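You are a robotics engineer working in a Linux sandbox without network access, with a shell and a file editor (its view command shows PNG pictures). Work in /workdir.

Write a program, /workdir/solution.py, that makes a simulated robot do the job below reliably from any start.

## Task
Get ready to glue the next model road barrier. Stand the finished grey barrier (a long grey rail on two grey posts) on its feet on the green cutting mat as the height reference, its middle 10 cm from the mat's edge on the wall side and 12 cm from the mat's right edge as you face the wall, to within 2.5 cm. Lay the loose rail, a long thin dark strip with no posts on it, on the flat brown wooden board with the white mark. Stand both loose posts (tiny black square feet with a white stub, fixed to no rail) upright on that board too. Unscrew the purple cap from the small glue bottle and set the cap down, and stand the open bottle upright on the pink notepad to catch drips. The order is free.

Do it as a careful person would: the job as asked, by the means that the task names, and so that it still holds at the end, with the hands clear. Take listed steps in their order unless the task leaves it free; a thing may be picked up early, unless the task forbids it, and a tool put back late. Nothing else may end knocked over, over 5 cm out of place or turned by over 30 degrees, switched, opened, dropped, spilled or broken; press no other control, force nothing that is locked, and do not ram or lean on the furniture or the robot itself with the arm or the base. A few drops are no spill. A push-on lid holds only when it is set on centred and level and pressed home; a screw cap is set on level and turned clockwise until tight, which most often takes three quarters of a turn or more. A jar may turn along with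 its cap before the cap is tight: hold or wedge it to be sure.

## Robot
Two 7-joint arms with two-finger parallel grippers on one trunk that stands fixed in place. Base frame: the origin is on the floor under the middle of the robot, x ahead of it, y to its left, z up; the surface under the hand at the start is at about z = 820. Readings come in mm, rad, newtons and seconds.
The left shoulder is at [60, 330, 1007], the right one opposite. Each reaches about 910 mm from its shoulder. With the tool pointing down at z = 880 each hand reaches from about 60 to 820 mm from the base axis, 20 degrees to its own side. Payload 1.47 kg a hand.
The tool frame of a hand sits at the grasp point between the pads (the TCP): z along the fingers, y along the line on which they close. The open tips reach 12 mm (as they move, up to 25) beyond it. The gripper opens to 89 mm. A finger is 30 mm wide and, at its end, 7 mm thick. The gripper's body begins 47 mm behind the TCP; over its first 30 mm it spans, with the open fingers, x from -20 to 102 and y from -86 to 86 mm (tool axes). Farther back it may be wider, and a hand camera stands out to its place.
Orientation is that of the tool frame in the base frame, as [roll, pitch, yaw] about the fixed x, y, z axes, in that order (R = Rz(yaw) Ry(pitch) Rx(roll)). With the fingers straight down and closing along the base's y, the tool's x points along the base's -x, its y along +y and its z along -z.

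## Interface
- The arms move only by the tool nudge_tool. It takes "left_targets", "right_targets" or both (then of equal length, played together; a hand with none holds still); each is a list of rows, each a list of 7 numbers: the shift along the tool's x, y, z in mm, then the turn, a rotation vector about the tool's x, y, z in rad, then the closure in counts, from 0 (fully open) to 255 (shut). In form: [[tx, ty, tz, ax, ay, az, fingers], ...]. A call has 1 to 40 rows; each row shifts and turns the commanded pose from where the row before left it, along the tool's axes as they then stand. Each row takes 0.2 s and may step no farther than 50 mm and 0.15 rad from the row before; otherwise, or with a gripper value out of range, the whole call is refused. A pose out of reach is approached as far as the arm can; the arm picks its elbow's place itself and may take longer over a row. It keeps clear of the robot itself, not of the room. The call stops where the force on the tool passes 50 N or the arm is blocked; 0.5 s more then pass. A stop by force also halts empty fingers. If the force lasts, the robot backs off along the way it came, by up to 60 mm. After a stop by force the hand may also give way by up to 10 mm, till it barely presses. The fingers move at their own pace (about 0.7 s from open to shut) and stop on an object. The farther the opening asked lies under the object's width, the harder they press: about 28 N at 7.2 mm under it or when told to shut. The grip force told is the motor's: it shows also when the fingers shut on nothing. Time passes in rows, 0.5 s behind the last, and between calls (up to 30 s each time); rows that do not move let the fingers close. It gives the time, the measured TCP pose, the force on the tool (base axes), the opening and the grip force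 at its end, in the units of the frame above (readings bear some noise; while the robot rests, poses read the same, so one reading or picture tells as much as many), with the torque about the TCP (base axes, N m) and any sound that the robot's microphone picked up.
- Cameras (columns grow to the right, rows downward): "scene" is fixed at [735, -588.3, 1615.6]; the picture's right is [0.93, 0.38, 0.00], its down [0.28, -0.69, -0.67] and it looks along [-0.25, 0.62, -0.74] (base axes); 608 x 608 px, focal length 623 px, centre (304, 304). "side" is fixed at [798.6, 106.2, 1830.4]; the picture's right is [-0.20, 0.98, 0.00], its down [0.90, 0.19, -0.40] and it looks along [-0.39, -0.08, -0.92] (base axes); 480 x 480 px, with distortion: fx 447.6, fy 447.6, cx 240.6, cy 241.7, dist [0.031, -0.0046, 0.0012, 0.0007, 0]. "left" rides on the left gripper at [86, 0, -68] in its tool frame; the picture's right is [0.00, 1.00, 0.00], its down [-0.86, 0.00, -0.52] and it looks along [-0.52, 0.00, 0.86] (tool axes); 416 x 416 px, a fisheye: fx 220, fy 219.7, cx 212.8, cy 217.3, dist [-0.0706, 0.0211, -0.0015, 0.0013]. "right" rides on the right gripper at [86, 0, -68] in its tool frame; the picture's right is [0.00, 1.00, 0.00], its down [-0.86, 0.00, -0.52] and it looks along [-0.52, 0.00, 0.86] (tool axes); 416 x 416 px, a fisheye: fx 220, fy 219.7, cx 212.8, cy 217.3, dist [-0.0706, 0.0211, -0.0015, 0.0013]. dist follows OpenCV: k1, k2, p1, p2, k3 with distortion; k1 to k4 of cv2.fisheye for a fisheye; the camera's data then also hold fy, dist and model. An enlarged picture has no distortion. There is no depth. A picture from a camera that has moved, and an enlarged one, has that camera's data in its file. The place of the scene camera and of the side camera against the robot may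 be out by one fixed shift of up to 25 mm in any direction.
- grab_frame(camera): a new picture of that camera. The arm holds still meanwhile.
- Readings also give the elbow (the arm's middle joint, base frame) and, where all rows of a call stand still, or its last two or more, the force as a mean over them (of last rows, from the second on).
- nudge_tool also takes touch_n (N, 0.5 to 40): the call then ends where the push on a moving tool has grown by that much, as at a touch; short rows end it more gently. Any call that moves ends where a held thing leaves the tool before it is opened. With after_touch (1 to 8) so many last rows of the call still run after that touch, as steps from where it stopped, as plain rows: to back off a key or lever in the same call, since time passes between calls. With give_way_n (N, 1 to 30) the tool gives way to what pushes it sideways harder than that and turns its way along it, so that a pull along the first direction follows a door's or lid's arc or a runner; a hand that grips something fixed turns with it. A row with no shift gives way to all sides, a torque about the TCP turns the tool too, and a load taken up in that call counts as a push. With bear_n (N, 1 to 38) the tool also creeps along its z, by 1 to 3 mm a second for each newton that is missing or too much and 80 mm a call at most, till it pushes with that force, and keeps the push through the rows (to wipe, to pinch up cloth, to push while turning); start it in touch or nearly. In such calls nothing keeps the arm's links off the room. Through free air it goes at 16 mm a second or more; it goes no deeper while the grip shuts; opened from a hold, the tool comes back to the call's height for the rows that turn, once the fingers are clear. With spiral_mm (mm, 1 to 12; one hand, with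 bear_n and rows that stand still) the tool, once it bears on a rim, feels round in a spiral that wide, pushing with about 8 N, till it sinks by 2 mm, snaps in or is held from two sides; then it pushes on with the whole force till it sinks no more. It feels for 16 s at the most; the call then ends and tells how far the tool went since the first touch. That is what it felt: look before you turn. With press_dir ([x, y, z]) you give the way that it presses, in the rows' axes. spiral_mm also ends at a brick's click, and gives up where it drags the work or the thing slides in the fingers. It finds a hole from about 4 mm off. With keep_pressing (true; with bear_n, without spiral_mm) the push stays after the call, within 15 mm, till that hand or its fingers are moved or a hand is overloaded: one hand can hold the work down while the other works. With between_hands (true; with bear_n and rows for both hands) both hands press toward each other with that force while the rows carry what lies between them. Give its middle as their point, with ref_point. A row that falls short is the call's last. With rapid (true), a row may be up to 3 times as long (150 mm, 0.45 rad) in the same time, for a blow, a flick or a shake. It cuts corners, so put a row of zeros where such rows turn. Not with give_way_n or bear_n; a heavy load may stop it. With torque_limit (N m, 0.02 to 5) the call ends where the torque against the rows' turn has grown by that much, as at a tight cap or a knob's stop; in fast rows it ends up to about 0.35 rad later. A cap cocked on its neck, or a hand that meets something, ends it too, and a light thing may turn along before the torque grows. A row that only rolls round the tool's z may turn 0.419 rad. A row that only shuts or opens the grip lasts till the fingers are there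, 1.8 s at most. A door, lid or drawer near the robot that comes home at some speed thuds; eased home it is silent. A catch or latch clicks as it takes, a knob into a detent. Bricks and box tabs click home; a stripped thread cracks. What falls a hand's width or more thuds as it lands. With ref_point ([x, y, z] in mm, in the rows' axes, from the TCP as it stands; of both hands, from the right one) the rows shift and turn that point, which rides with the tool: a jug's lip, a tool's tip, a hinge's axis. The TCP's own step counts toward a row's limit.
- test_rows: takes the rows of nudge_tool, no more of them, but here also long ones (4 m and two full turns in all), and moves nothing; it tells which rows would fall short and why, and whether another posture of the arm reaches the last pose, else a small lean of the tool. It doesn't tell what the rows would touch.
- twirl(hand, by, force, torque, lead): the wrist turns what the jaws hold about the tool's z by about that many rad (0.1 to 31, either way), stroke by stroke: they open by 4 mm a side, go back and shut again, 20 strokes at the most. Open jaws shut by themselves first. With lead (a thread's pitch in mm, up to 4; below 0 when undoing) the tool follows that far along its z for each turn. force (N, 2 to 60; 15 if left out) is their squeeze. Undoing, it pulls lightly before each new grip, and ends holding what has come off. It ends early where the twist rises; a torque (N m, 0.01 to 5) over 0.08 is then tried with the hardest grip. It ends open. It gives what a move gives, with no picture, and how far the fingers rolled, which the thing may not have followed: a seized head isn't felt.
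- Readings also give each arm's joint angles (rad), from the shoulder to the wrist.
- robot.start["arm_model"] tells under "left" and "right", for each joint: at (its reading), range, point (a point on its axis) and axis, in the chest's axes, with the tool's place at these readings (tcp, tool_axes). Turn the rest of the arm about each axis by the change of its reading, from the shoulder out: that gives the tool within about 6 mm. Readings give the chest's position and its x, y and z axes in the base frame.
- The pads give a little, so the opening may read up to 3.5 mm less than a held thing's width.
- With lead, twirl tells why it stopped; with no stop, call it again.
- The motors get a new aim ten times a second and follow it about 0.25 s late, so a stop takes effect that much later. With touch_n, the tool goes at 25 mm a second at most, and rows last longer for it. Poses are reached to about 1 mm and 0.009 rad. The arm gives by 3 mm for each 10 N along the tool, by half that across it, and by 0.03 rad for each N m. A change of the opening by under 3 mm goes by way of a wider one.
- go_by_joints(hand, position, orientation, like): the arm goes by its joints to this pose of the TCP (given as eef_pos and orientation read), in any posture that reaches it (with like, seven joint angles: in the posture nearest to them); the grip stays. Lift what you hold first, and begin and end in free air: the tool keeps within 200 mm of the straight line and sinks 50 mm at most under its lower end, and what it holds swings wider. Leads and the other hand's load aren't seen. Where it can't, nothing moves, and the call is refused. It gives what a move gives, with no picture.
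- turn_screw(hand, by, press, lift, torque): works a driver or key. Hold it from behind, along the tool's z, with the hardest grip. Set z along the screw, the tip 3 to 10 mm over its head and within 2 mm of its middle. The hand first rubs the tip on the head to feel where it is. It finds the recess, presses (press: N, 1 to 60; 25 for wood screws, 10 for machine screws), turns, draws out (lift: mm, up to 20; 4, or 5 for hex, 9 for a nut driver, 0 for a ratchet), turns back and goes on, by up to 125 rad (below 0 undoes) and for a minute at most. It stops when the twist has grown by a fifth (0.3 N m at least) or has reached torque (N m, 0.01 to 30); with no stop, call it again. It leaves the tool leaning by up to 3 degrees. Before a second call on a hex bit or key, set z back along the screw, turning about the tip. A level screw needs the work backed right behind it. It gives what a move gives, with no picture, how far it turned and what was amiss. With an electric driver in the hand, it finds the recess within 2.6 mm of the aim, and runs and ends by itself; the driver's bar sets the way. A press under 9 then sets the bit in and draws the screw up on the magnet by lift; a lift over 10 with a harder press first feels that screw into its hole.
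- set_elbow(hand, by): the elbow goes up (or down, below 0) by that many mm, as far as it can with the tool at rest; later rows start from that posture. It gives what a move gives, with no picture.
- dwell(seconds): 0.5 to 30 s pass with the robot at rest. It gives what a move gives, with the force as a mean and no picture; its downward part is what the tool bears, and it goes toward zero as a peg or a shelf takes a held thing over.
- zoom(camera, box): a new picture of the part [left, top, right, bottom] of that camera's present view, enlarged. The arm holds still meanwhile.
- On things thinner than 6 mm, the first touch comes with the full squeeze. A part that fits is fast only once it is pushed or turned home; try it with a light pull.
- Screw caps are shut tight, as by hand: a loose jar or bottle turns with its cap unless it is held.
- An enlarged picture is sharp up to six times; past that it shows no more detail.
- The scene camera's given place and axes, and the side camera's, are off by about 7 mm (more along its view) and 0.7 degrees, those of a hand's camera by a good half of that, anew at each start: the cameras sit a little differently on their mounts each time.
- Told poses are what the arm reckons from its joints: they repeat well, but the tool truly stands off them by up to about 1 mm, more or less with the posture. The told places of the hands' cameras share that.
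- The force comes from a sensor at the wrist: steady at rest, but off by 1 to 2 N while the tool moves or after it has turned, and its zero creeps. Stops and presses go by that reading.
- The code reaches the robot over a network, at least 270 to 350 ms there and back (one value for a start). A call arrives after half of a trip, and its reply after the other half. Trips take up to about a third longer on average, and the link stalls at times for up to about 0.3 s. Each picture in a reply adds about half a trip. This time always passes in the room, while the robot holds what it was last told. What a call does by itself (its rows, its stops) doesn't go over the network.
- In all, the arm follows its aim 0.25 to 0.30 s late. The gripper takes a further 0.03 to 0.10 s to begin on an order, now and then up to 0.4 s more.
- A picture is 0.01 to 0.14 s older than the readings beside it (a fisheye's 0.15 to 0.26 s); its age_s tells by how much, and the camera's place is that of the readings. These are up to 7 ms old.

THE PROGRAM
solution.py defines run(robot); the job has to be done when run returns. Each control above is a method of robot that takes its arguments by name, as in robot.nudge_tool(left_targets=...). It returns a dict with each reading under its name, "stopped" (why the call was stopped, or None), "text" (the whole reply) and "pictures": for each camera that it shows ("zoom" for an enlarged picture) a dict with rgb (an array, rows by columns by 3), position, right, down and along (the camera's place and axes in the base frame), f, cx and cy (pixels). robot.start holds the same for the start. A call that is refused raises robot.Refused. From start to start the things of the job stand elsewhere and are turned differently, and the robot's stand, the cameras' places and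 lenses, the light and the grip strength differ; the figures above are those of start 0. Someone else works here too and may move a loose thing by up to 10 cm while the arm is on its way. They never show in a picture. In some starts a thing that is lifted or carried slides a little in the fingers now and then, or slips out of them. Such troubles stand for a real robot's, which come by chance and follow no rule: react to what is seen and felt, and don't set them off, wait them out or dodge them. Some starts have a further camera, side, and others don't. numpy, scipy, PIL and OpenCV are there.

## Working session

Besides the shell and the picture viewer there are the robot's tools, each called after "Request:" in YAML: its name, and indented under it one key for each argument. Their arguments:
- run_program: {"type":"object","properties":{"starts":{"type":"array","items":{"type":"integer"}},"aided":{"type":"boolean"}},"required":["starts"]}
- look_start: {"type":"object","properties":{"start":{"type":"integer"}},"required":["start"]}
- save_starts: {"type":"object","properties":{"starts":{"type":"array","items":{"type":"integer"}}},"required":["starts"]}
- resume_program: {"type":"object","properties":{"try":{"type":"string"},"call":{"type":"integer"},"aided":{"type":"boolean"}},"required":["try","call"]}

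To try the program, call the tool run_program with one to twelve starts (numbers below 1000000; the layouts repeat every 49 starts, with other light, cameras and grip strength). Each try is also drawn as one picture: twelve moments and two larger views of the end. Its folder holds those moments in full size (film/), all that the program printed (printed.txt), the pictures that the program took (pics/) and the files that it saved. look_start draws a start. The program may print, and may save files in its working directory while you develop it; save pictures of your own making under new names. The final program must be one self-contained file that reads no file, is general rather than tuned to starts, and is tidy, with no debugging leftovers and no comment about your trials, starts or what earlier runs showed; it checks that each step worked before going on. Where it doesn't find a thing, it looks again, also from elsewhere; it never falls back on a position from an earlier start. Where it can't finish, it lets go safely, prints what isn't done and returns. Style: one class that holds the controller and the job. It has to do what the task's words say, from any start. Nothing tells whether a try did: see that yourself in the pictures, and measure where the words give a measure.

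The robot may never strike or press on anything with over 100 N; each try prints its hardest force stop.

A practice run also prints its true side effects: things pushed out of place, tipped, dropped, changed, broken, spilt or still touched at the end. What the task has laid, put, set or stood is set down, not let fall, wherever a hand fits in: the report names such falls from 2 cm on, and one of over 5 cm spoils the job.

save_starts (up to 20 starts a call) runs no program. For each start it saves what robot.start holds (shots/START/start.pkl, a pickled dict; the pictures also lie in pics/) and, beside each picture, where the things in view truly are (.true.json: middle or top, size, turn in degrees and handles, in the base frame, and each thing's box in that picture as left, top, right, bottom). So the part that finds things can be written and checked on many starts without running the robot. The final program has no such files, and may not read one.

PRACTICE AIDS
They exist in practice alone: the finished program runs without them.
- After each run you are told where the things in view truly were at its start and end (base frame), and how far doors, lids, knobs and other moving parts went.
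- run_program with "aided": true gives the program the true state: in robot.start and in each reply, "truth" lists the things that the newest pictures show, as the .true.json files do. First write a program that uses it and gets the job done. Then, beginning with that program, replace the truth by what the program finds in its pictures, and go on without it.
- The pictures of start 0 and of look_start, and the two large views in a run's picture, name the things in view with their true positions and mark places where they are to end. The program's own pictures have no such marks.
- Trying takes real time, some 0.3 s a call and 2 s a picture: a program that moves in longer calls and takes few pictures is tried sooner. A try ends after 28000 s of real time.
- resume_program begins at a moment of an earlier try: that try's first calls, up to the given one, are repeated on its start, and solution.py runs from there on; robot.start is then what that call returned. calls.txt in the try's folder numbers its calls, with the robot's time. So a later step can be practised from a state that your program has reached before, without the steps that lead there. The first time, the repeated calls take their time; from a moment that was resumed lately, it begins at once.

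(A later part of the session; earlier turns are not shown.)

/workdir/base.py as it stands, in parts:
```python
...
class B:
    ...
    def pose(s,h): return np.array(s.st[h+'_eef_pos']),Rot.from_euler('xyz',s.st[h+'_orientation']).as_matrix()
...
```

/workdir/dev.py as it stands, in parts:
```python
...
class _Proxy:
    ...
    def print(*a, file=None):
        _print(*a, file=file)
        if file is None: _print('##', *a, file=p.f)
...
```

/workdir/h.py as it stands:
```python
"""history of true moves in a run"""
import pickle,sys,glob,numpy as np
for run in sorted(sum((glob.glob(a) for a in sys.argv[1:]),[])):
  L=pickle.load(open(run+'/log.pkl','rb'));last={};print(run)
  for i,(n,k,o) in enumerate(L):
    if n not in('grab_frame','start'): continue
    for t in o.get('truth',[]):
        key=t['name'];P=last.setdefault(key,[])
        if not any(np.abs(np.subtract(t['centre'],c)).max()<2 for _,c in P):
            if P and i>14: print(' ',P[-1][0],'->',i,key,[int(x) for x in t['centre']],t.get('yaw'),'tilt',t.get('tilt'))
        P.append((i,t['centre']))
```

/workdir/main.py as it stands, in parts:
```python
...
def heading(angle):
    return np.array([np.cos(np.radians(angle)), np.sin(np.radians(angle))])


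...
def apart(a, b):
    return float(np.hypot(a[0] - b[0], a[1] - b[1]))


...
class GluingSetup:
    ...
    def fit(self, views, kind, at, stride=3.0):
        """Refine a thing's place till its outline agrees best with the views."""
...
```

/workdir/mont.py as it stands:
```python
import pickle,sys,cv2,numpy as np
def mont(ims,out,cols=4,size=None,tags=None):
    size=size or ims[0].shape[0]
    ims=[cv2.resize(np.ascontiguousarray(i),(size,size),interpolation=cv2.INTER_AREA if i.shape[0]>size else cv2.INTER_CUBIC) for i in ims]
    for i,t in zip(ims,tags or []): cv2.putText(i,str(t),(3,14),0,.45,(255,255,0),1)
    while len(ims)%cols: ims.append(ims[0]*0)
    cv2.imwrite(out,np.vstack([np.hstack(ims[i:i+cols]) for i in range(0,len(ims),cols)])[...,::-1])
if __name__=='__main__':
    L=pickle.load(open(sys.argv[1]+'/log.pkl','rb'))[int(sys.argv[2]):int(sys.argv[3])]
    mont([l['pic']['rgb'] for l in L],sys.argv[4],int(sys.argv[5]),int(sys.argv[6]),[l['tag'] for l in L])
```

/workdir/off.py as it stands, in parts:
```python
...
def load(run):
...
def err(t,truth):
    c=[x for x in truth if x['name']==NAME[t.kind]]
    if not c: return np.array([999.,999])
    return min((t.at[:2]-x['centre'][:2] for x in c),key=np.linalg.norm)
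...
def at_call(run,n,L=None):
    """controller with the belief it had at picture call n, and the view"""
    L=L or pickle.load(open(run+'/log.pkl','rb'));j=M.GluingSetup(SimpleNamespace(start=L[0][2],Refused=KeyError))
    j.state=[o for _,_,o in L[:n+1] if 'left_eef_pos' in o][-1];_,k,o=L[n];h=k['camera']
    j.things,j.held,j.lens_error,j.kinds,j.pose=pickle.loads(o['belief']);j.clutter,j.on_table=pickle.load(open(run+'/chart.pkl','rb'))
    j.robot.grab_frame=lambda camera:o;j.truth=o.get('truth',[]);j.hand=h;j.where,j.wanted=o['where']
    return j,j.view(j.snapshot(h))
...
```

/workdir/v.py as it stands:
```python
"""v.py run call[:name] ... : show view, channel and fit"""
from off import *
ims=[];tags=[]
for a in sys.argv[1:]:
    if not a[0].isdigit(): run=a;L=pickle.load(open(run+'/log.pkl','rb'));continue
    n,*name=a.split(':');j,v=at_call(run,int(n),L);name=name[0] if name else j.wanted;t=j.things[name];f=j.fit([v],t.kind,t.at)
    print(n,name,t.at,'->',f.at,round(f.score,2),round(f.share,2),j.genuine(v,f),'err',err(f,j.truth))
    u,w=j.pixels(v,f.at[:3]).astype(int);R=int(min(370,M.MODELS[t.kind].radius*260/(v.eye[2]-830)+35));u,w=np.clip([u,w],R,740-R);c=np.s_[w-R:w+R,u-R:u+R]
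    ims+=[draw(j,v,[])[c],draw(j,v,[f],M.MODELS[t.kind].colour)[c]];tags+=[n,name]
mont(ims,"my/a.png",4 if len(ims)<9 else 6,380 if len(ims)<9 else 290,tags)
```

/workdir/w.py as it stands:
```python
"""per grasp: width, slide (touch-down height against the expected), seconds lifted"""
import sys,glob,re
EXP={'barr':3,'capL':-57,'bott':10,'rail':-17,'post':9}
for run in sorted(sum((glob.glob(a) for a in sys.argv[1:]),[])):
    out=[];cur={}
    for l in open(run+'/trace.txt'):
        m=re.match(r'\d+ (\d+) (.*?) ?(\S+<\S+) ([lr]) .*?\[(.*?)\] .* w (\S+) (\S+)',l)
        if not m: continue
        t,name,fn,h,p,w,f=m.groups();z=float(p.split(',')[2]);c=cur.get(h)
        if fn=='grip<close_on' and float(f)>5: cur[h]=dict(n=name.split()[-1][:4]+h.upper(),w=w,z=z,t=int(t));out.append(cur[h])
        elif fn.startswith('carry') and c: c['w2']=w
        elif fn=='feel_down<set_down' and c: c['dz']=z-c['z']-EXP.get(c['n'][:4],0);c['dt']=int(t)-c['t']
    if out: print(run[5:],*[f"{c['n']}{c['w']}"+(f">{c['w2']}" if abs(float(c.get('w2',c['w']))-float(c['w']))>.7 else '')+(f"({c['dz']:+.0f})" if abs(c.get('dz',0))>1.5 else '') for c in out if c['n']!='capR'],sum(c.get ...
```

```bash
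cd /workdir && head -82 runs/032_start28/trace.txt | cut -c1-140 | grep -v "grab_frame\|park"; python3 h.py runs/032_start28 | head -20
```

```text
1 92 barrier fly<hover l 16  [694.0, 34.1, 958.6, -25.1, 14.6] F [0.3, -0.8, 0.4] w 88.9 0.2  
3 95 barrier fly<hover l 9  [453.2, -1.2, 959.4, -40.1, 14.9] F [0.3, -1.0, 0.5] w 88.9 0.0  
5 100 barrier fly<hover l 4  [491.0, 11.2, 959.5, -36.7, 14.9] F [0.0, -0.9, 0.6] w 88.9 0.1  
7 103 barrier fly<hover l 6  [368.0, -29.5, 959.2, -49.3, 15.0] F [0.2, -0.9, 0.6] w 88.9 0.1  
9 110 barrier fly<take_hold l 17  [485.6, -120.3, 916.1, -159.1, -0.1] F [0.2, -0.4, 0.5] w 88.9 0.2  
11 113 barrier close_on<take_hold l 4  [480.9, -121.8, 916.0, -158.9, -24.9] F [0.1, -0.3, 0.2] w 88.9 0.0  
12 114 barrier grip<close_on l 2  [480.4, -121.9, 916.0, -158.9, -24.9] F [0.1, -0.3, 0.3] w 33.5 0.0  
13 118 barrier close_on<take_hold l 15 T [479.4, -121.6, 842.5, -158.9, -24.9] F [-0.1, -0.2, 0.1] w 33.5 0.1  
14 120 barrier grip<close_on l 2  [479.4, -121.7, 842.6, -158.9, -24.9] F [-0.3, -0.2, -0.1] w 19.5 27.6  
15 123 barrier carry<deliver l 8  [479.4, -121.5, 899.0, -158.9, -24.9] F [-0.2, -0.1, -0.1] w 19.5 27.6  
16 130 barrier carry<deliver l 30  [401.3, 21.9, 859.8, 0.2, -25.2] F [0.6, -0.8, 0.8] w 19.5 28.1  
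17 133 barrier set_aside<find_upright l 13  [399.4, 21.8, 878.2, -0.2, 45.6] F [-1.3, -1.1, -0.8] w 0.0 22.9 stopped in row 12 (left hand): 
## Trouble: stopped in row 12 (left hand): the held thing left the tool; the commanded pose is now the measured one
18 135  set_down<let_go l 3  [401.3, 22.7, 914.8, -0.1, 45.5] F [-0.2, -0.8, -0.2] w 0.0 22.9  
21 144 barrier fly<hover l 16  [696.2, 36.2, 963.2, -24.9, 15.3] F [-0.2, -0.9, 0.4] w 88.9 0.2  
25 153 barrier fly<hover r 12  [342.5, -86.7, 959.8, 40.6, 14.8] F [-0.5, -0.2, -0.1] w 88.9 0.0  
29 166 barrier fly<take_hold l 14  [439.6, 16.4, 885.4, -13.6, 0.4] F [0.1, -0.7, 0.4] w 88.9 0.0  
31 168 barrier close_on<take_hold l 4  [437.1, 14.3, 885.1, -13.3, -24.9] F [0.1, -0.7, 0.5] w 88.9 0.1  
32 170 barrier grip<close_on l 2  [437.1, 14.5, 885.6, -13.1, -25.0] F [0.2, -0.6, 0.4] w 33.5 0.0  
33 173 barrier close_on<take_hold l 10 T [437.0, 14.6, 837.4, -13.2, -25.0] F [0.0, 0.1, 0.0] w 33.5 0.0  
34 174 barrier grip<close_on l 2  [437.0, 14.2, 838.1, -13.1, -25.0] F [0.1, -0.1, 0.5] w 19.5 27.7  
35 176 barrier carry<deliver l 1  [436.1, 14.0, 846.2, -13.1, -25.0] F [-0.1, 0.2, -0.2] w 19.5 28.1  
36 178 barrier carry<deliver l 5  [395.9, 22.6, 846.1, 0.1, -25.1] F [0.1, 0.2, 0.0] w 19.5 27.4  
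37 181 barrier set_aside<find_upright l 13  [396.3, 22.2, 866.2, 0.1, 64.9] F [-0.7, 0.0, -0.4] w 19.5 27.5  
38 188 barrier feel_down<set_down l 34 T [395.7, 21.7, 838.7, -0.0, 64.8] F [0.0, 0.0, 0.3] w 19.5 27.9 stopped in row 31 (left hand): touch
39 190 barrier feel_down<set_down l 7 T [395.8, 22.5, 838.9, 0.0, 64.9] F [-0.1, 0.2, 0.5] w 19.5 27.6 stopped in row 3 (left hand): touch 
40 191 barrier grip<set_down l 2  [395.9, 22.4, 838.9, 0.0, 64.9] F [-0.1, 0.0, 0.1] w 33.9 0.0  
41 193 barrier set_down<set_aside l 4  [395.5, 22.9, 875.6, 0.1, 64.8] F [-0.1, 0.1, 0.1] w 33.9 0.1  
42 196 barrier fly<hover l 12  [348.9, -4.1, 960.2, -49.0, 14.8] F [0.4, 0.2, 0.2] w 88.9 0.1  
44 201 barrier fly<hover l 4  [299.4, -2.0, 960.0, -53.9, 14.9] F [0.6, 0.1, 0.2] w 88.9 0.2  
45 barrier set_elbow left fly<hover
47 206 barrier fly<hover l 6  [431.1, -7.4, 959.6, -42.4, 14.7] F [0.3, 0.1, 0.3] w 88.9 0.0  
49 212 barrier fly<take_hold l 9  [403.1, 21.3, 885.9, 0.7, -0.2] F [0.4, 0.1, 0.4] w 88.9 0.0  
51 214 barrier close_on<take_hold l 4  [403.4, 20.1, 886.3, 1.4, -24.8] F [0.6, 0.3, 0.1] w 88.9 0.0  
52 216 barrier grip<close_on l 2  [403.5, 20.5, 886.2, 1.4, -24.8] F [0.8, 0.2, 0.4] w 33.9 0.1  
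53 218 barrier close_on<take_hold l 9 T [403.3, 21.4, 841.3, 1.5, -24.9] F [0.1, 0.0, 0.2] w 33.9 0.0  
54 220 barrier grip<close_on l 2  [403.3, 21.4, 841.6, 1.5, -24.8] F [0.1, 0.0, 0.3] w 19.5 27.8  
55 221 barrier carry<deliver l 1  [403.3, 21.1, 850.1, 1.4, -24.8] F [0.1, -0.1, 0.0] w 19.5 28.4  
56 222 barrier carry<deliver l 3  [388.1, 6.1, 849.7, 0.3, -24.8] F [0.0, -0.1, -0.1] w 19.5 27.9  
57 226 barrier set_aside<find_upright l 13  [388.4, 5.0, 869.0, 0.1, 65.2] F [-0.9, -0.3, -0.4] w 19.5 27.7  
58 234 barrier feel_down<set_down l 34 T [387.7, 5.3, 838.6, 0.1, 65.1] F [-0.2, -0.1, 0.6] w 19.5 27.9 stopped in row 34 (left hand): touch
59 235 barrier feel_down<set_down l 4 T [387.8, 5.3, 838.6, 0.1, 65.1] F [0.2, -0.2, 0.4] w 19.5 28.0 stopped in row 3 (left hand): touch 
60 237 barrier grip<set_down l 2  [387.7, 5.4, 838.6, 0.0, 65.1] F [0.0, 0.1, 0.1] w 19.9 0.0  
61 238 barrier set_down<set_aside l 3  [387.5, 5.6, 873.1, 0.1, 65.0] F [0.0, 0.1, -0.3] w 19.9 0.0  
64 246 barrier fly<hover r 11  [340.9, -101.6, 960.1, 39.1, 14.7] F [-0.8, -0.2, -0.2] w 88.9 0.0  
66 252 barrier fly<take_hold r 10  [401.0, -63.5, 885.3, 90.7, 25.0] F [-0.8, -0.1, 0.1] w 88.9 0.1  
68 253 barrier close_on<take_hold r 1  [400.7, -64.6, 885.5, 91.3, 25.0] F [-0.5, -0.2, -0.1] w 88.9 0.1  
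69 255 barrier grip<close_on r 2  [400.9, -64.5, 885.5, 91.2, 25.0] F [-0.4, -0.3, -0.1] w 19.5 0.0  
70 258 barrier close_on<take_hold r 10 T [400.6, -64.7, 839.8, 91.3, 24.9] F [0.0, -0.2, -0.1] w 19.5 0.1  
71 260 barrier grip<close_on r 2  [400.5, -64.7, 839.8, 91.3, 24.9] F [0.1, 0.1, 0.0] w 3.1 25.3  
72 261 barrier carry<deliver r 2  [401.5, -64.6, 849.1, 91.2, 24.9] F [0.0, -0.1, -0.2] w 3.1 25.3  
73 262 barrier carry<deliver r 2  [415.9, -62.4, 877.9, 86.3, 24.9] F [0.1, 0.4, 0.3] w 3.1 24.9  
74 266 barrier carry<deliver r 12  [600.1, -38.5, 879.9, 25.8, 25.2] F [0.0, 0.4, 0.7] w 3.1 25.4  
75 267 barrier carry<deliver r 2  [614.8, -36.6, 887.5, 20.6, 25.3] F [-0.2, 0.1, 0.0] w 3.1 25.4  
76 270 barrier carry<deliver r 14  [817.9, -106.7, 864.2, 20.6, 25.3] F [-0.3, 0.5, -0.1] w 3.1 25.2  
78 276 barrier feel_down<set_down r 29 T [819.1, -107.8, 845.8, 20.6, 25.2] F [0.0, -0.2, 1.1] w 3.1 25.5 stopped in row 21 (right hand): to
79 278 barrier feel_down<set_down r 13 T [819.0, -108.0, 845.9, 20.6, 25.3] F [0.2, -0.5, 0.6] w 3.1 25.2 stopped in row 4 (right hand): tou
80 279 barrier grip<set_down r 2  [819.0, -107.9, 845.9, 20.6, 25.3] F [0.2, -0.2, -0.3] w 19.9 0.1  
81 281 barrier set_down<put_in_place r 3  [818.7, -107.7, 881.3, 20.6, 25.1] F [0.3, -0.7, -0.5] w 19.9 0.0  
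runs/032_start28
  10 -> 22 grey model barrier [412, -51, 829] 76.0 tilt 180
  30 -> 43 grey model barrier [405, -47, 829] 91.0 tilt 93
  50 -> 65 grey model barrier [393, -64, 829] 91.0 tilt 0
  67 -> 77 grey model barrier [815, -100, 851] 21.0 tilt 0
  77 -> 83 grey model barrier [816, -101, 832] 21.0 tilt 0
  88 -> 127 super glue cap [450, -109, 836] -111.0 tilt 0
  131 -> 140 super glue bottle [547, -354, 893] -94.0 tilt 0
  140 -> 147 super glue bottle [547, -354, 872] -94.0 tilt 0
  162 -> 170 barrier rail [514, 52, 852] -89.0 tilt 0
  170 -> 176 barrier rail [514, 53, 831] -89.0 tilt 0
  189 -> 189 barrier post [562, -31, 858] 29.0 tilt 1
  195 -> 195 barrier post [561, -31, 838] 29.0 tilt 0
  201 -> 211 barrier post [560, 130, 855] -119.0 tilt 1
  211 -> 217 barrier post [560, 130, 838] -119.0 tilt 0
```

```bash
cd /workdir && cp main.py my/main_v11.py && grep -c "slipped\|left the tool\|slid" runs/0*/printed.txt | grep -v ":0" | sed 's/runs.//;s/.printed.txt//' | tr '\n' ' '; cat main.py dev.py > solution.py
```

```text
011_start9:2 014_start17:1 016_start55:1 016_start59:1 017_start67:1 018_start24:3 022_start70:1 022_start71:1 023_start121:1 023_start123:1 023_start75:1 024_start172:1 025_start172:1 028_start110:1 028_start99:1 030_start28:1 030_start30:2 031_start30:2 032_start28:1 
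```

Request:
run_program:
  starts: [29,77,78,79,80,81,82,30]
  aided: true

```text
start 29: the program ran to its end; ended at 401 s after 177 calls; force stops 0; side effects: none; picture: runs/033_start29/film.png
truly, at the start (base frame, mm): grey model barrier middle [305.0, -253.0, 829.0], turned -90.0 degrees; cutting mat middle [715.0, 50.0, 821.0], turned -90.0 degrees; barrier rail middle [380.0, 330.0, 852.0], turned -90.0 degrees; diorama base board middle [490.0, 100.0, 824.0], turned -90.0 degrees; super glue bottle middle [480.0, -110.0, 862.0], turned -90.0 degrees; sticky notes middle [379.0, -202.0, 825.0], turned 119.0 degrees; barrier post middle [406.0, 85.0, 829.0], turned 101.0 degrees; barrier post middle [398.0, -37.0, 829.0], turned 60.0 degrees; super glue cap middle [480.0, -110.0, 892.0], turned -90.0 degrees; sanding block middle [380.0, 330.0, 835.0], turned 0.0 degrees; glued barrier rail middle [690.0, 109.0, 836.0], turned -106.0 degrees; glued barrier post middle [680.0, 42.0, 832.0], turned -100.0 degrees
truly, at the end (base frame, mm): grey model barrier middle [762.0, -55.0, 832.0], turned 0.0 degrees; cutting mat middle [715.0, 50.0, 821.0], turned -90.0 degrees; barrier rail middle [460.0, 96.0, 831.0], turned -90.0 degrees; diorama base board middle [490.0, 100.0, 824.0], turned -90.0 degrees; super glue bottle middle [380.0, -202.0, 872.0], turned -99.0 degrees; sticky notes middle [379.0, -202.0, 825.0], turned 119.0 degrees; barrier post middle [510.0, 181.0, 838.0], turned 91.0 degrees; barrier post middle [513.0, 18.0, 838.0], turned 60.0 degrees; sanding block middle [380.0, 330.0, 835.0], turned 0.0 degrees; primer spray button middle [630.0, -535.0, 972.0], slid to -0.0 (shut 0.0, open 3.0); primer can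 middle [630.0, -535.0, 891.0], turned -90.0 degrees; rusty model barrier middle [600.0, 510.0, 829.0], turned -90.0 degrees; scouring sponge middle [630.0, -430.0, 836.0]; pigment dish middle [600.0, -240.0, 826.0], turned -90.0 degrees; super glue cap middle [369.0, -94.0, 836.0], turned -174.0 degrees; black pigment brush middle [680.0, -345.0, 825.0], turned 0.0 degrees
truly, parts that move: primer spray button slides from 0 (shut) to 3 (open) mm: -0 at the start, -0 to -0 on the way, -0 at the end; height gauge head slides from 0 (shut) to 95 (open) mm: 60 at the start, 60 to 60 on the way, 60 at the end
Everything is in its place.

start 77: the program ran to its end; ended at 406 s after 177 calls; force stops 0; side effects: none; picture: runs/033_start77/film.png
truly, at the start (base frame, mm): grey model barrier middle [456.0, -142.0, 829.0], turned -90.0 degrees; cutting mat middle [765.0, 0.0, 821.0], turned -90.0 degrees; barrier rail middle [430.0, 280.0, 852.0], turned -90.0 degrees; diorama base board middle [540.0, 50.0, 824.0], turned -90.0 degrees; super glue bottle middle [530.0, -160.0, 862.0], turned -90.0 degrees; sticky notes middle [544.0, -355.0, 825.0], turned 175.0 degrees; barrier post middle [415.0, 105.0, 829.0], turned -125.0 degrees; barrier post middle [460.0, -4.0, 829.0], turned 4.0 degrees; super glue cap middle [530.0, -160.0, 892.0], turned -90.0 degrees; sanding block middle [430.0, 280.0, 835.0], turned 0.0 degrees; pigment dish middle [650.0, -290.0, 826.0], turned -90.0 degrees
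truly, at the end (base frame, mm): grey model barrier middle [813.0, -105.0, 832.0], turned -10.0 degrees; cutting mat middle [765.0, 0.0, 821.0], turned -90.0 degrees; barrier rail middle [512.0, 51.0, 831.0], turned -90.0 degrees; diorama base board middle [540.0, 50.0, 824.0], turned -90.0 degrees; super glue bottle middle [545.0, -355.0, 872.0], turned -94.0 degrees; sticky notes middle [544.0, -355.0, 825.0], turned 175.0 degrees; barrier post middle [562.0, -30.0, 838.0], turned -120.0 degrees; barrier post middle [560.0, 131.0, 838.0], turned -1.0 degrees; sanding block middle [430.0, 280.0, 835.0], turned 0.0 degrees; rusty model barrier middle [650.0, 460.0, 829.0], turned -90.0 degrees; primer spray button middle [680.0, -585.0, 972.0], slid to -0.0 (shut 0.0, open 3.0); pigment dish middle [650.0, -290.0, 826.0], turned -90.0 degrees; super glue cap middle [434.0, -109.0, 836.0], turned -110.0 degrees; scouring sponge middle [680.0, -480.0, 836.0]; primer can middle [680.0, -585.0, 891.0], turned -90.0 degrees; black pigment brush middle [730.0, -395.0, 825.0], turned 0.0 degrees
truly, parts that move: primer spray button slides from 0 (shut) to 3 (open) mm: -0 at the start, -0 to -0 on the way, -0 at the end; height gauge head slides from 0 (shut) to 95 (open) mm: 60 at the start, 60 to 60 on the way, 60 at the end
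Everything is in its place.

start 78: the program ran to its end; ended at 406 s after 177 calls; force stops 0; side effects: none; picture: runs/033_start78/film.png
truly, at the start (base frame, mm): grey model barrier middle [305.0, -253.0, 829.0], turned -90.0 degrees; cutting mat middle [715.0, 50.0, 821.0], turned -90.0 degrees; barrier rail middle [380.0, 330.0, 852.0], turned -90.0 degrees; diorama base board middle [490.0, 100.0, 824.0], turned -90.0 degrees; super glue bottle middle [480.0, -110.0, 862.0], turned -90.0 degrees; sticky notes middle [379.0, -202.0, 825.0], turned 119.0 degrees; barrier post middle [406.0, 85.0, 829.0], turned 101.0 degrees; barrier post middle [398.0, -37.0, 829.0], turned 60.0 degrees; super glue cap middle [480.0, -110.0, 892.0], turned -90.0 degrees; pigment dish middle [600.0, -240.0, 826.0], turned -90.0 degrees; sanding block middle [380.0, 330.0, 835.0], turned 0.0 degrees
truly, at the end (base frame, mm): grey model barrier middle [765.0, -56.0, 832.0], turned 10.0 degrees; cutting mat middle [715.0, 50.0, 821.0], turned -90.0 degrees; barrier rail middle [465.0, 101.0, 831.0], turned -90.0 degrees; diorama base board middle [490.0, 100.0, 824.0], turned -90.0 degrees; super glue bottle middle [380.0, -202.0, 872.0], turned -100.0 degrees; sticky notes middle [379.0, -202.0, 825.0], turned 119.0 degrees; barrier post middle [513.0, 19.0, 838.0], turned 60.0 degrees; barrier post middle [510.0, 179.0, 838.0], turned 60.0 degrees; sanding block middle [380.0, 330.0, 835.0], turned 0.0 degrees; primer spray button middle [630.0, -535.0, 972.0], slid to -0.0 (shut 0.0, open 3.0); primer can middle [630.0, -535.0, 891.0], turned -90.0 degrees; rusty model barrier middle [600.0, 510.0, 829.0], turned -90.0 degrees; scouring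 sponge middle [630.0, -430.0, 836.0]; pigment dish middle [600.0, -240.0, 826.0], turned -90.0 degrees; pencil middle [690.0, 315.0, 824.0], turned 2.0 degrees; black pigment brush middle [680.0, -345.0, 825.0], turned 0.0 degrees
truly, parts that move: primer spray button slides from 0 (shut) to 3 (open) mm: -0 at the start, -0 to -0 on the way, -0 at the end; height gauge head slides from 0 (shut) to 95 (open) mm: 60 at the start, 60 to 60 on the way, 60 at the end
Everything is in its place.

start 79: the program ran to its end; ended at 403 s after 183 calls; force stops 0; side effects: none; picture: runs/033_start79/film.png
truly, at the start (base frame, mm): grey model barrier middle [378.0, -11.0, 829.0], turned -90.0 degrees; cutting mat middle [765.0, 50.0, 821.0], turned -90.0 degrees; barrier rail middle [430.0, 330.0, 852.0], turned -90.0 degrees; diorama base board middle [541.0, 60.0, 824.0], turned -86.0 degrees; super glue bottle middle [530.0, -110.0, 862.0], turned -90.0 degrees; sticky notes middle [439.0, -451.0, 825.0], turned -46.0 degrees; barrier post middle [396.0, 151.0, 829.0], turned -48.0 degrees; barrier post middle [450.0, 86.0, 829.0], turned -20.0 degrees; super glue cap middle [530.0, -110.0, 892.0], turned -90.0 degrees; sanding block middle [430.0, 330.0, 835.0], turned 0.0 degrees; pigment dish middle [650.0, -240.0, 826.0], turned -90.0 degrees
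truly, at the end (base frame, mm): grey model barrier middle [814.0, -54.0, 832.0], turned -130.0 degrees; cutting mat middle [765.0, 50.0, 821.0], turned -90.0 degrees; barrier rail middle [513.0, 60.0, 831.0], turned -86.0 degrees; diorama base board middle [541.0, 60.0, 824.0], turned -86.0 degrees; super glue bottle middle [440.0, -451.0, 872.0], turned -105.0 degrees; sticky notes middle [439.0, -451.0, 825.0], turned -46.0 degrees; barrier post middle [556.0, 141.0, 838.0], turned -25.0 degrees; barrier post middle [567.0, -20.0, 838.0], turned -26.0 degrees; sanding block middle [430.0, 330.0, 835.0], turned 0.0 degrees; primer spray button middle [680.0, -535.0, 972.0], slid to -0.0 (shut 0.0, open 3.0); rusty model barrier middle [650.0, 510.0, 829.0], turned -90.0 degrees; primer can middle [680.0, -535.0, 891.0], turned -90.0 degrees; scouring sponge middle [680.0, -430.0, 836.0]; pigment dish middle [650.0, -240.0, 826.0], turned -90.0 degrees; super glue cap middle [433.0, -45.0, 836.0], turned -175.0 degrees; pencil middle [740.0, 315.0, 824.0], turned 2.0 degrees
truly, parts that move: primer spray button slides from 0 (shut) to 3 (open) mm: -0 at the start, -0 to -0 on the way, -0 at the end; height gauge head slides from 0 (shut) to 95 (open) mm: 60 at the start, 60 to 60 on the way, 60 at the end
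Trouble: the barrier is no longer under the hand
Everything is in its place.

start 80: the program ran to its end; ended at 397 s after 182 calls; force stops 0; side effects: none; picture: runs/033_start80/film.png
truly, at the start (base frame, mm): grey model barrier middle [458.0, -157.0, 829.0], turned -90.0 degrees; cutting mat middle [765.0, 50.0, 821.0], turned -90.0 degrees; barrier rail middle [430.0, 330.0, 852.0], turned -90.0 degrees; diorama base board middle [540.0, 100.0, 824.0], turned -90.0 degrees; super glue bottle middle [530.0, -110.0, 862.0], turned -90.0 degrees; sticky notes middle [533.0, -399.0, 825.0], turned 35.0 degrees; barrier post middle [385.0, 132.0, 829.0], turned 130.0 degrees; barrier post middle [460.0, 52.0, 829.0], turned 78.0 degrees; super glue cap middle [530.0, -110.0, 892.0], turned -90.0 degrees; pigment dish middle [650.0, -240.0, 826.0], turned -90.0 degrees; sanding block middle [430.0, 330.0, 835.0], turned 0.0 degrees; brown paint dish middle [740.0, -240.0, 826.0], turned -90.0 degrees; scouring sponge middle [680.0, -430.0, 836.0]; primer spray button middle [680.0, -535.0, 972.0], slid to -0.0 (shut 0.0, open 3.0); red paint brush middle [730.0, -310.0, 825.0], turned 0.0 degrees; black pigment brush middle [730.0, -345.0, 825.0], turned 0.0 degrees
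truly, at the end (base frame, mm): grey model barrier middle [814.0, -55.0, 832.0], turned -120.0 degrees; cutting mat middle [765.0, 50.0, 821.0], turned -90.0 degrees; barrier rail middle [512.0, 99.0, 831.0], turned -90.0 degrees; diorama base board middle [540.0, 100.0, 824.0], turned -90.0 degrees; super glue bottle middle [534.0, -398.0, 872.0], turned -94.0 degrees; sticky notes middle [533.0, -399.0, 825.0], turned 35.0 degrees; barrier post middle [564.0, 19.0, 838.0], turned 152.0 degrees; barrier post middle [562.0, 181.0, 838.0], turned 61.0 degrees; sanding block middle [430.0, 330.0, 835.0], turned 0.0 degrees; primer spray button middle [680.0, -535.0, 972.0], slid to -0.0 (shut 0.0, open 3.0); rusty model barrier middle [650.0, 510.0, 829.0], turned -90.0 degrees; primer can middle [680.0, -535.0, 891.0], turned -90.0 degrees; scouring sponge middle [680.0, -430.0, 836.0]; pigment dish middle [650.0, -240.0, 826.0], turned -90.0 degrees; super glue cap middle [449.0, -78.0, 836.0], turned -171.0 degrees; pencil middle [740.0, 315.0, 824.0], turned 2.0 degrees
truly, parts that move: primer spray button slides from 0 (shut) to 3 (open) mm: -0 at the start, -0 to -0 on the way, -0 at the end
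Everything is in its place.

start 81: the program ran to its end; ended at 423 s after 184 calls; force stops 0; side effects: none; picture: runs/033_start81/film.png
truly, at the start (base frame, mm): grey model barrier middle [373.0, -107.0, 829.0], turned -90.0 degrees; cutting mat middle [715.0, 50.0, 821.0], turned -90.0 degrees; barrier rail middle [380.0, 330.0, 852.0], turned -90.0 degrees; diorama base board middle [471.0, 48.0, 824.0], turned 93.0 degrees; super glue bottle middle [480.0, -110.0, 862.0], turned -90.0 degrees; sticky notes middle [471.0, -471.0, 825.0], turned 121.0 degrees; barrier post middle [312.0, 94.0, 829.0], turned -80.0 degrees; barrier post middle [374.0, 75.0, 829.0], turned -154.0 degrees; super glue cap middle [480.0, -110.0, 892.0], turned -90.0 degrees; pigment dish middle [600.0, -240.0, 826.0], turned -90.0 degrees; primer spray button middle [630.0, -535.0, 972.0], slid to -0.0 (shut 0.0, open 3.0); sanding block middle [380.0, 330.0, 835.0], turned 0.0 degrees; scouring sponge middle [630.0, -430.0, 836.0]; primer can middle [630.0, -535.0, 891.0], turned -90.0 degrees; brown paint dish middle [690.0, -240.0, 826.0], turned -90.0 degrees; red paint brush middle [680.0, -310.0, 825.0], turned 0.0 degrees
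truly, at the end (base frame, mm): grey model barrier middle [764.0, -54.0, 832.0], turned -149.0 degrees; cutting mat middle [715.0, 50.0, 821.0], turned -90.0 degrees; barrier rail middle [445.0, 47.0, 831.0], turned -86.0 degrees; diorama base board middle [471.0, 48.0, 824.0], turned 93.0 degrees; super glue bottle middle [473.0, -471.0, 872.0], turned -99.0 degrees; sticky notes middle [471.0, -471.0, 825.0], turned 121.0 degrees; barrier post middle [497.0, -29.0, 838.0], turned -58.0 degrees; barrier post middle [486.0, 130.0, 838.0], turned -146.0 degrees; sanding block middle [380.0, 330.0, 835.0], turned 0.0 degrees; primer spray button middle [630.0, -535.0, 972.0], slid to -0.0 (shut 0.0, open 3.0); primer can middle [630.0, -535.0, 891.0], turned -90.0 degrees; rusty model barrier middle [600.0, 510.0, 829.0], turned -90.0 degrees; scouring sponge middle [630.0, -430.0, 836.0]; pigment dish middle [600.0, -240.0, 826.0], turned -90.0 degrees; black pigment brush middle [680.0, -345.0, 825.0], turned 0.0 degrees; pencil middle [690.0, 315.0, 824.0], turned 2.0 degrees
truly, parts that move: primer spray button slides from 0 (shut) to 3 (open) mm: -0 at the start, -0 to -0 on the way, -0 at the end; height gauge head slides from 0 (shut) to 95 (open) mm: 60 at the start, 60 to 60 on the way, 60 at the end
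Everything is in its place.

start 82: the program ran to its end; ended at 447 s after 201 calls; force stops 0; side effects: none; picture: runs/033_start82/film.png
truly, at the start (base frame, mm): grey model barrier middle [369.0, -323.0, 829.0], turned -90.0 degrees; cutting mat middle [765.0, -50.0, 821.0], turned -90.0 degrees; barrier rail middle [430.0, 230.0, 852.0], turned -90.0 degrees; diorama base board middle [541.0, 36.0, 824.0], turned -100.0 degrees; super glue bottle middle [530.0, -210.0, 862.0], turned -90.0 degrees; sticky notes middle [420.0, -504.0, 825.0], turned -63.0 degrees; barrier post middle [411.0, -2.0, 829.0], turned -62.0 degrees; barrier post middle [360.0, -103.0, 829.0], turned -156.0 degrees; sanding block middle [430.0, 230.0, 835.0], turned 0.0 degrees; super glue cap middle [530.0, -210.0, 892.0], turned -90.0 degrees; glued barrier rail middle [740.0, 9.0, 836.0], turned -106.0 degrees; glued barrier post middle [730.0, -59.0, 832.0], turned -100.0 degrees; pigment dish middle [650.0, -340.0, 826.0], turned -90.0 degrees; glued barrier post middle [766.0, 75.0, 832.0], turned -106.0 degrees
truly, at the end (base frame, mm): grey model barrier middle [816.0, -158.0, 832.0], turned -150.0 degrees; cutting mat middle [765.0, -50.0, 821.0], turned -90.0 degrees; barrier rail middle [513.0, 41.0, 831.0], turned -100.0 degrees; diorama base board middle [541.0, 36.0, 824.0], turned -100.0 degrees; super glue bottle middle [422.0, -506.0, 872.0], turned -110.0 degrees; sticky notes middle [420.0, -504.0, 825.0], turned -63.0 degrees; barrier post middle [548.0, -48.0, 838.0], turned -70.0 degrees; barrier post middle [574.0, 110.0, 838.0], turned -161.0 degrees; sanding block middle [430.0, 230.0, 835.0], turned 0.0 degrees; rusty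 model barrier middle [650.0, 410.0, 829.0], turned -90.0 degrees; pigment dish middle [650.0, -340.0, 826.0], turned -90.0 degrees; super glue cap middle [518.0, -144.0, 836.0], turned -90.0 degrees; scouring sponge middle [680.0, -530.0, 836.0]; primer spray button middle [680.0, -635.0, 972.0], slid to -0.0 (shut 0.0, open 3.0); primer can middle [680.0, -635.0, 891.0], turned -90.0 degrees; red paint brush middle [730.0, -410.0, 825.0], turned 0.0 degrees
truly, parts that move: primer spray button slides from 0 (shut) to 3 (open) mm: -0 at the start, -0 to -0 on the way, -0 at the end; height gauge head slides from 0 (shut) to 95 (open) mm: 60 at the start, 60 to 60 on the way, 60 at the end
Trouble: the barrier is not where it was
Everything is in its place.

start 30: the program ran to its end; ended at 445 s after 193 calls; force stops 0; side effects: none; picture: runs/033_start30/film.png
truly, at the start (base frame, mm): grey model barrier middle [378.0, -11.0, 829.0], turned -90.0 degrees; cutting mat middle [765.0, 50.0, 821.0], turned -90.0 degrees; barrier rail middle [430.0, 330.0, 852.0], turned -90.0 degrees; diorama base board middle [541.0, 60.0, 824.0], turned -86.0 degrees; super glue bottle middle [530.0, -110.0, 862.0], turned -90.0 degrees; sticky notes middle [439.0, -451.0, 825.0], turned -46.0 degrees; barrier post middle [396.0, 151.0, 829.0], turned -48.0 degrees; barrier post middle [450.0, 86.0, 829.0], turned -20.0 degrees; super glue cap middle [530.0, -110.0, 892.0], turned -90.0 degrees; pigment dish middle [650.0, -240.0, 826.0], turned -90.0 degrees; sanding block middle [430.0, 330.0, 835.0], turned 0.0 degrees
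truly, at the end (base frame, mm): grey model barrier middle [814.0, -57.0, 832.0], turned -150.0 degrees; cutting mat middle [765.0, 50.0, 821.0], turned -90.0 degrees; barrier rail middle [513.0, 60.0, 831.0], turned -86.0 degrees; diorama base board middle [541.0, 60.0, 824.0], turned -86.0 degrees; super glue bottle middle [439.0, -452.0, 872.0], turned -106.0 degrees; sticky notes middle [439.0, -451.0, 825.0], turned -46.0 degrees; barrier post middle [556.0, 140.0, 838.0], turned -27.0 degrees; barrier post middle [565.0, -20.0, 838.0], turned -26.0 degrees; sanding block middle [430.0, 330.0, 835.0], turned 0.0 degrees; primer spray button middle [680.0, -535.0, 972.0], slid to -0.0 (shut 0.0, open 3.0); rusty model barrier middle [650.0, 510.0, 829.0], turned -90.0 degrees; primer can middle [680.0, -535.0, 891.0], turned -90.0 degrees; scouring sponge middle [680.0, -430.0, 836.0]; pigment dish middle [650.0, -240.0, 826.0], turned -90.0 degrees; super glue cap middle [434.0, -47.0, 836.0], turned -165.0 degrees; pencil middle [740.0, 315.0, 824.0], turned 2.0 degrees
truly, parts that move: primer spray button slides from 0 (shut) to 3 (open) mm: -0 at the start, -0 to -0 on the way, -0 at the end; height gauge head slides from 0 (shut) to 95 (open) mm: 60 at the start, 60 to 60 on the way, 60 at the end
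Trouble: stopped in row 18 (right hand): the held thing left the tool; the commanded pose is now the measured one
Everything is in its place.
```

```bash
cd /workdir; for r in 031_start30 033_start30; do grep -B5 -A1 "^## Trouble.*left the tool" runs/$r/trace.txt | cut -c1-150; python3 h.py runs/$r; done; python3 w.py 'runs/033*'
```

```text
147 338 rail close_on<take_hold l 1  [659.0, 96.0, 838.0, -85.8, 15.1] F [-0.7, 0.2, 3.1] w 21.6 0.0  
148 340 rail grip<close_on l 2  [659.3, 96.0, 838.0, -85.7, 15.1] F [0.4, 0.1, 3.1] w 9.7 28.4  
149 341 rail carry<deliver l 3  [658.6, 96.0, 856.6, -85.8, 15.1] F [0.1, -0.2, -0.5] w 9.7 28.0  
150 343 rail carry<deliver l 3  [629.8, 87.7, 862.1, -85.8, 15.1] F [0.1, -0.1, -0.2] w 9.7 28.2  
151 346 rail carry<deliver l 8  [513.7, 57.4, 862.6, -86.2, 14.9] F [0.0, 0.0, 0.0] w 0.0 22.3 stopped in row 8 (left hand): the held thing left the t
## Trouble: stopped in row 8 (left hand): the held thing left the tool; the commanded pose is now the measured one
152 347  set_down<let_go l 3  [513.7, 57.4, 898.4, -86.1, 14.8] F [0.2, 0.3, -0.2] w 0.0 22.2  
--
181 402 second post carry<deliver l 2  [450.2, 86.0, 848.6, -19.8, 15.2] F [0.0, 0.1, -0.2] w 11.1 27.9  
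182 403 second post carry<deliver l 2  [458.1, 75.1, 869.4, -19.7, 15.2] F [0.0, 0.0, -0.2] w 11.1 28.1  
183 406 second post carry<deliver l 9  [528.0, -20.6, 869.2, -25.9, 15.0] F [0.3, 0.1, -0.4] w 10.8 0.7  
184 second post grab_frame left glance<put_in_place
185 408 second post feel_down<set_down l 35 T [527.9, -20.5, 869.0, -25.9, 15.1] F [0.0, 0.1, 0.0] w 0.0 23.6 stopped in row 1 (left hand): the held t
## Trouble: stopped in row 1 (left hand): the held thing left the tool; the commanded pose is now the measured one
186 409  grip<let_go l 2  [527.9, -20.5, 869.0, -25.9, 15.1] F [0.0, -0.1, 0.0] w 14.0 0.0  
runs/031_start30
  17 -> 17 blue model barrier [965, 190, 829] -90.0 tilt 0
  23 -> 33 grey model barrier [815, -54, 853] -149.0 tilt 0
  33 -> 39 grey model barrier [815, -54, 832] -149.0 tilt 0
  45 -> 80 super glue cap [434, -47, 836] -165.0 tilt 0
  84 -> 93 super glue bottle [439, -451, 892] -106.0 tilt 0
  93 -> 100 super glue bottle [440, -451, 872] -106.0 tilt 0
  115 -> 123 barrier rail [513, 59, 854] -86.0 tilt 0
  123 -> 135 barrier rail [659, 97, 825] -86.0 tilt 0
  141 -> 156 barrier rail [563, 72, 831] -87.0 tilt 0
  160 -> 168 barrier post [516, 138, 857] -26.0 tilt 0
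  168 -> 174 barrier post [516, 137, 838] -27.0 tilt 0
  176 -> 184 barrier rail [564, 41, 831] -87.0 tilt 0
  184 -> 184 barrier post [525, -22, 838] -31.0 tilt 0
  204 -> 214 barrier rail [569, 62, 849] -87.0 tilt 0
  214 -> 220 barrier rail [570, 62, 831] -87.0 tilt 0
26 79 barrier close_on<take_hold r 9 T [370.8, -11.7, 841.9, 90.1, 35.0] F [0.3, 0.1, 0.2] w 19.7 0.0  
27 80 barrier grip<close_on r 2  [370.9, -11.8, 841.9, 90.2, 34.9] F [0.2, 0.1, 0.1] w 3.2 25.1  
28 82 barrier carry<deliver r 2  [371.0, -12.1, 849.6, 90.2, 34.9] F [0.1, 0.3, -0.1] w 3.2 25.3  
29 83 barrier carry<deliver r 3  [399.9, -1.5, 879.5, 90.0, 34.9] F [-0.2, 0.0, -0.1] w 3.2 25.3  
30 88 barrier carry<deliver r 21  [617.7, 58.4, 870.5, 85.1, 34.8] F [0.2, -0.1, 0.4] w 0.0 22.6 stopped in row 18 (right hand): the held thing left t
## Trouble: stopped in row 18 (right hand): the held thing left the tool; the commanded pose is now the measured one
31 89  set_down<let_go r 3  [617.7, 58.2, 905.7, 85.3, 34.8] F [0.0, 0.0, 0.3] w 0.0 22.6  
runs/033_start30
  17 -> 17 blue model barrier [965, 190, 829] -90.0 tilt 0
  23 -> 36 grey model barrier [585, 57, 838] -97.0 tilt 0
  42 -> 49 grey model barrier [814, -56, 853] -150.0 tilt 0
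  49 -> 55 grey model barrier [814, -57, 832] -150.0 tilt 0
  60 -> 95 super glue cap [434, -47, 836] -165.0 tilt 0
  99 -> 108 super glue bottle [439, -451, 892] -106.0 tilt 0
  108 -> 115 super glue bottle [439, -452, 872] -106.0 tilt 0
  130 -> 138 barrier rail [514, 59, 853] -87.0 tilt 0
  138 -> 144 barrier rail [513, 60, 831] -86.0 tilt 0
  146 -> 155 barrier post [556, 141, 859] -28.0 tilt 0
  155 -> 161 barrier post [556, 140, 838] -27.0 tilt 0
  172 -> 172 barrier post [566, -20, 859] -26.0 tilt 0
  178 -> 178 barrier post [565, -20, 838] -26.0 tilt 0
033_start29 barrR3.3 capL20.4 bottR26.7 railL10.5(+2) postL6.0 postL6.0 119 s
033_start30 barrR3.2>0.0 barrR3.2(-9) capL20.5 bottR26.7 railL10.5(+2) postL11.6 postL11.1 116 s
033_start77 barrR3.0 capL20.5 bottR27.0 railL10.3 postL11.0 postL6.1 134 s
033_start78 barrR3.1 capL20.3(-2) bottR26.8 railL10.4(+4) postL6.0 postL6.0 126 s
033_start79 barrR3.2 capL20.4 bottR26.8 railL10.4 postL11.2 postL11.2 118 s
033_start80 barrR3.1 capL20.4 bottR26.9 railL10.5(+3) postL6.1 postL11.6 124 s
033_start81 barrR3.2 capL20.3 bottR26.9 railL10.4(+4) postL6.1 postL11.5 128 s
033_start82 barrR3.2 capL20.0(-3) bottR26.8 railL10.4 postR6.0 postR11.6 151 s
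```

```bash
cd /workdir && python3 v.py runs/031_start30 123:board 168:board runs/033_start30 138:board runs/033_start79 $(grep "rail grab_frame.*put_in_place" runs/033_start79/trace.txt | tail -1 | cut -d' ' -f1):board
```

```text
123 board [541.5  59.2 820.   93.8] -> [542.2  72.3 820.   91.5] 0.61 0.37 True err [ 1.2 12.3]
168 board [541.9  59.4 820.   93.7] -> [543.7  59.  820.   92.9] 0.63 0.57 True err [ 2.7 -1. ]
138 board [541.6  58.5 820.   93.6] -> [540.4  55.1 820.   93.4] 0.76 0.4 True err [-0.6 -4.9]
128 board [542.   58.8 820.   93.7] -> [540.1  54.  820.   93.4] 0.81 0.42 True err [-0.9 -6. ]
```

View /workdir/my/a.png

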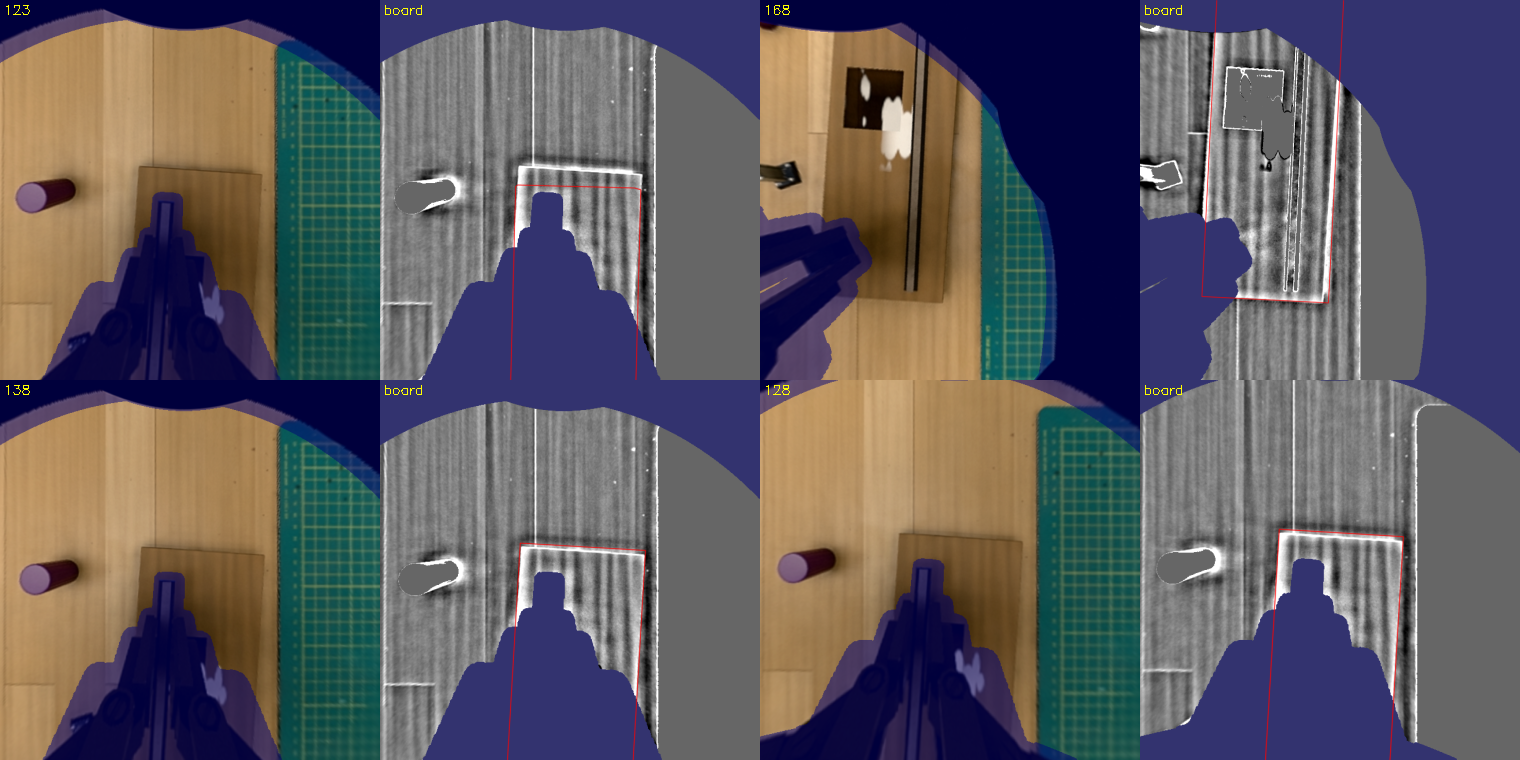

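```bash
cd /workdir && cat > t6.py <<'E'
from off import *
import os
for r in sorted(glob.glob('runs/028*/log.pkl')+glob.glob('runs/03[13]*/log.pkl'))[int(sys.argv[1])::2]:
    run=os.path.dirname(r);L=pickle.load(open(r,'rb'));out=[]
    for n,(name,k,o) in enumerate(L):
        if name=='grab_frame' and 'put_in_place' in o['where'][0] and o['where'][1] in M.SURFACES:
            j,v=at_call(run,n,L);t=j.things[j.wanted];f=j.fit([v],t.kind,t.at);g=j.fit([v],t.kind,t.at,-3)
            fw=M.heading(j.pose[j.hand][3])
            out.append(f"{j.held[j.hand].name[:4]} {err(t,j.truth)@fw:.0f} {err(f,j.truth)@fw:.0f}/{M.apart(f.at,t.at):.0f} {f.score:.2f}")
    print(run[5:],' | '.join(out))
print([t for t in L[0][2]['truth'] if 'board' in t['name']])
E
export OMP_NUM_THREADS=1 OPENBLAS_NUM_THREADS=1; python3 t6.py 0 > my/o0 & python3 t6.py 1 > my/o1; wait; cat my/o0 my/o1
```

```text
028_start100 barr -1 1/2 0.97 | bott 0 -2/2 0.93 | rail -1 -2/1 0.77 | firs -0 3/4 0.73 | seco -2 1/3 0.68 | rail -1 -1/1 0.80
028_start102 barr 0 -1/2 0.97 | bott 1 -1/2 0.96 | rail -1 -4/3 0.77 | firs 2 3/1 0.71 | seco 1 2/2 0.70
028_start106 barr 0 -0/1 0.98 | bott 0 -1/2 0.96 | rail -0 4/4 0.72 | firs 1 5/4 0.69 | seco 1 6/5 0.62
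028_start110 barr -1 -0/1 0.97 | bott 1 -1/3 0.95 | rail -0 -3/3 0.75 | firs 0 4/5 0.71 | seco -0 2/2 0.78
031_start28 barr 1 -1/2 0.98 | bott 0 -2/2 0.96 | rail 0 1/2 0.76 | firs 1 3/2 0.70 | seco 1 3/3 0.61
031_start30 barr -1 0/1 0.98 | bott 1 -0/1 0.95 | rail 1 -12/13 0.61 | firs 1 3/2 0.63 | seco 1 4/3 0.67 | rail 1 1/0 0.79
033_start30 barr -1 0/1 0.97 | bott -0 -1/1 0.94 | rail 2 5/4 0.76 | firs 1 3/2 0.69 | seco 1 4/3 0.80
033_start78 barr 1 1/2 0.98 | bott 1 -1/2 0.93 | rail 2 5/5 0.68 | firs 2 4/2 0.79 | seco 2 5/3 0.82
033_start80 barr -0 -1/2 0.97 | bott -0 -2/2 0.96 | rail -1 -0/1 0.77 | firs -1 -0/2 0.71 | seco -1 2/3 0.79
033_start82 barr -1 -0/2 0.98 | bott 0 -1/1 0.96 | rail 1 13/12 0.62 | rail 30 53/24 0.61 | rail 2 2/0 0.61 | firs -1 3/4 0.70 | seco -1 4/6 0.73
[{'name': 'diorama base board', 'centre': [541.0, 36.0, 824.0], 'size': [250.0, 100.0, 9.0], 'yaw': -100.0, 'tilt': 0, 'foot_top_z': [820.0, 829.0]}]
028_start101 barr -0 0/0 0.98 | bott 1 -1/2 0.95 | rail 0 4/4 0.77 | firs 1 3/2 0.78 | seco 1 3/3 0.78
028_start104 barr -0 -0/1 0.97 | bott 0 -1/1 0.96 | rail 2 6/5 0.74 | firs 2 3/2 0.66 | seco 2 5/3 0.69
028_start108 barr 1 0/1 0.98 | bott 1 -1/2 0.92 | rail -1 1/2 0.75 | firs 1 2/2 0.75 | seco -0 0/1 0.79
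028_start99 barr 1 1/1 0.97 | bott 1 0/2 0.95 | rail -1 2/3 0.76 | firs 2 5/3 0.69
031_start29 barr 1 1/1 0.96 | bott -0 -3/2 0.96 | rail -1 -0/1 0.80 | firs -1 2/2 0.80 | seco -1 1/2 0.79
033_start29 barr -3 -0/2 0.98 | bott -1 -2/2 0.96 | rail -1 -1/1 0.78 | firs -1 1/2 0.80 | seco -1 -0/1 0.80
033_start77 barr 0 1/0 0.98 | bott 0 -2/2 0.97 | rail -1 2/3 0.79 | firs 0 2/3 0.69 | seco -0 4/4 0.75
033_start79 barr -1 -0/2 0.96 | bott 2 -0/2 0.95 | rail 1 6/5 0.81 | firs 1 3/1 0.72 | seco 1 3/2 0.82
033_start81 barr -0 0/2 0.97 | bott 1 -1/2 0.94 | rail 0 5/5 0.79 | firs 1 5/4 0.77 | seco 1 5/4 0.79
[{'name': 'diorama base board', 'centre': [471.0, 48.0, 824.0], 'size': [250.0, 100.0, 9.0], 'yaw': 93.0, 'tilt': 0, 'foot_top_z': [820.0, 829.0]}]
```

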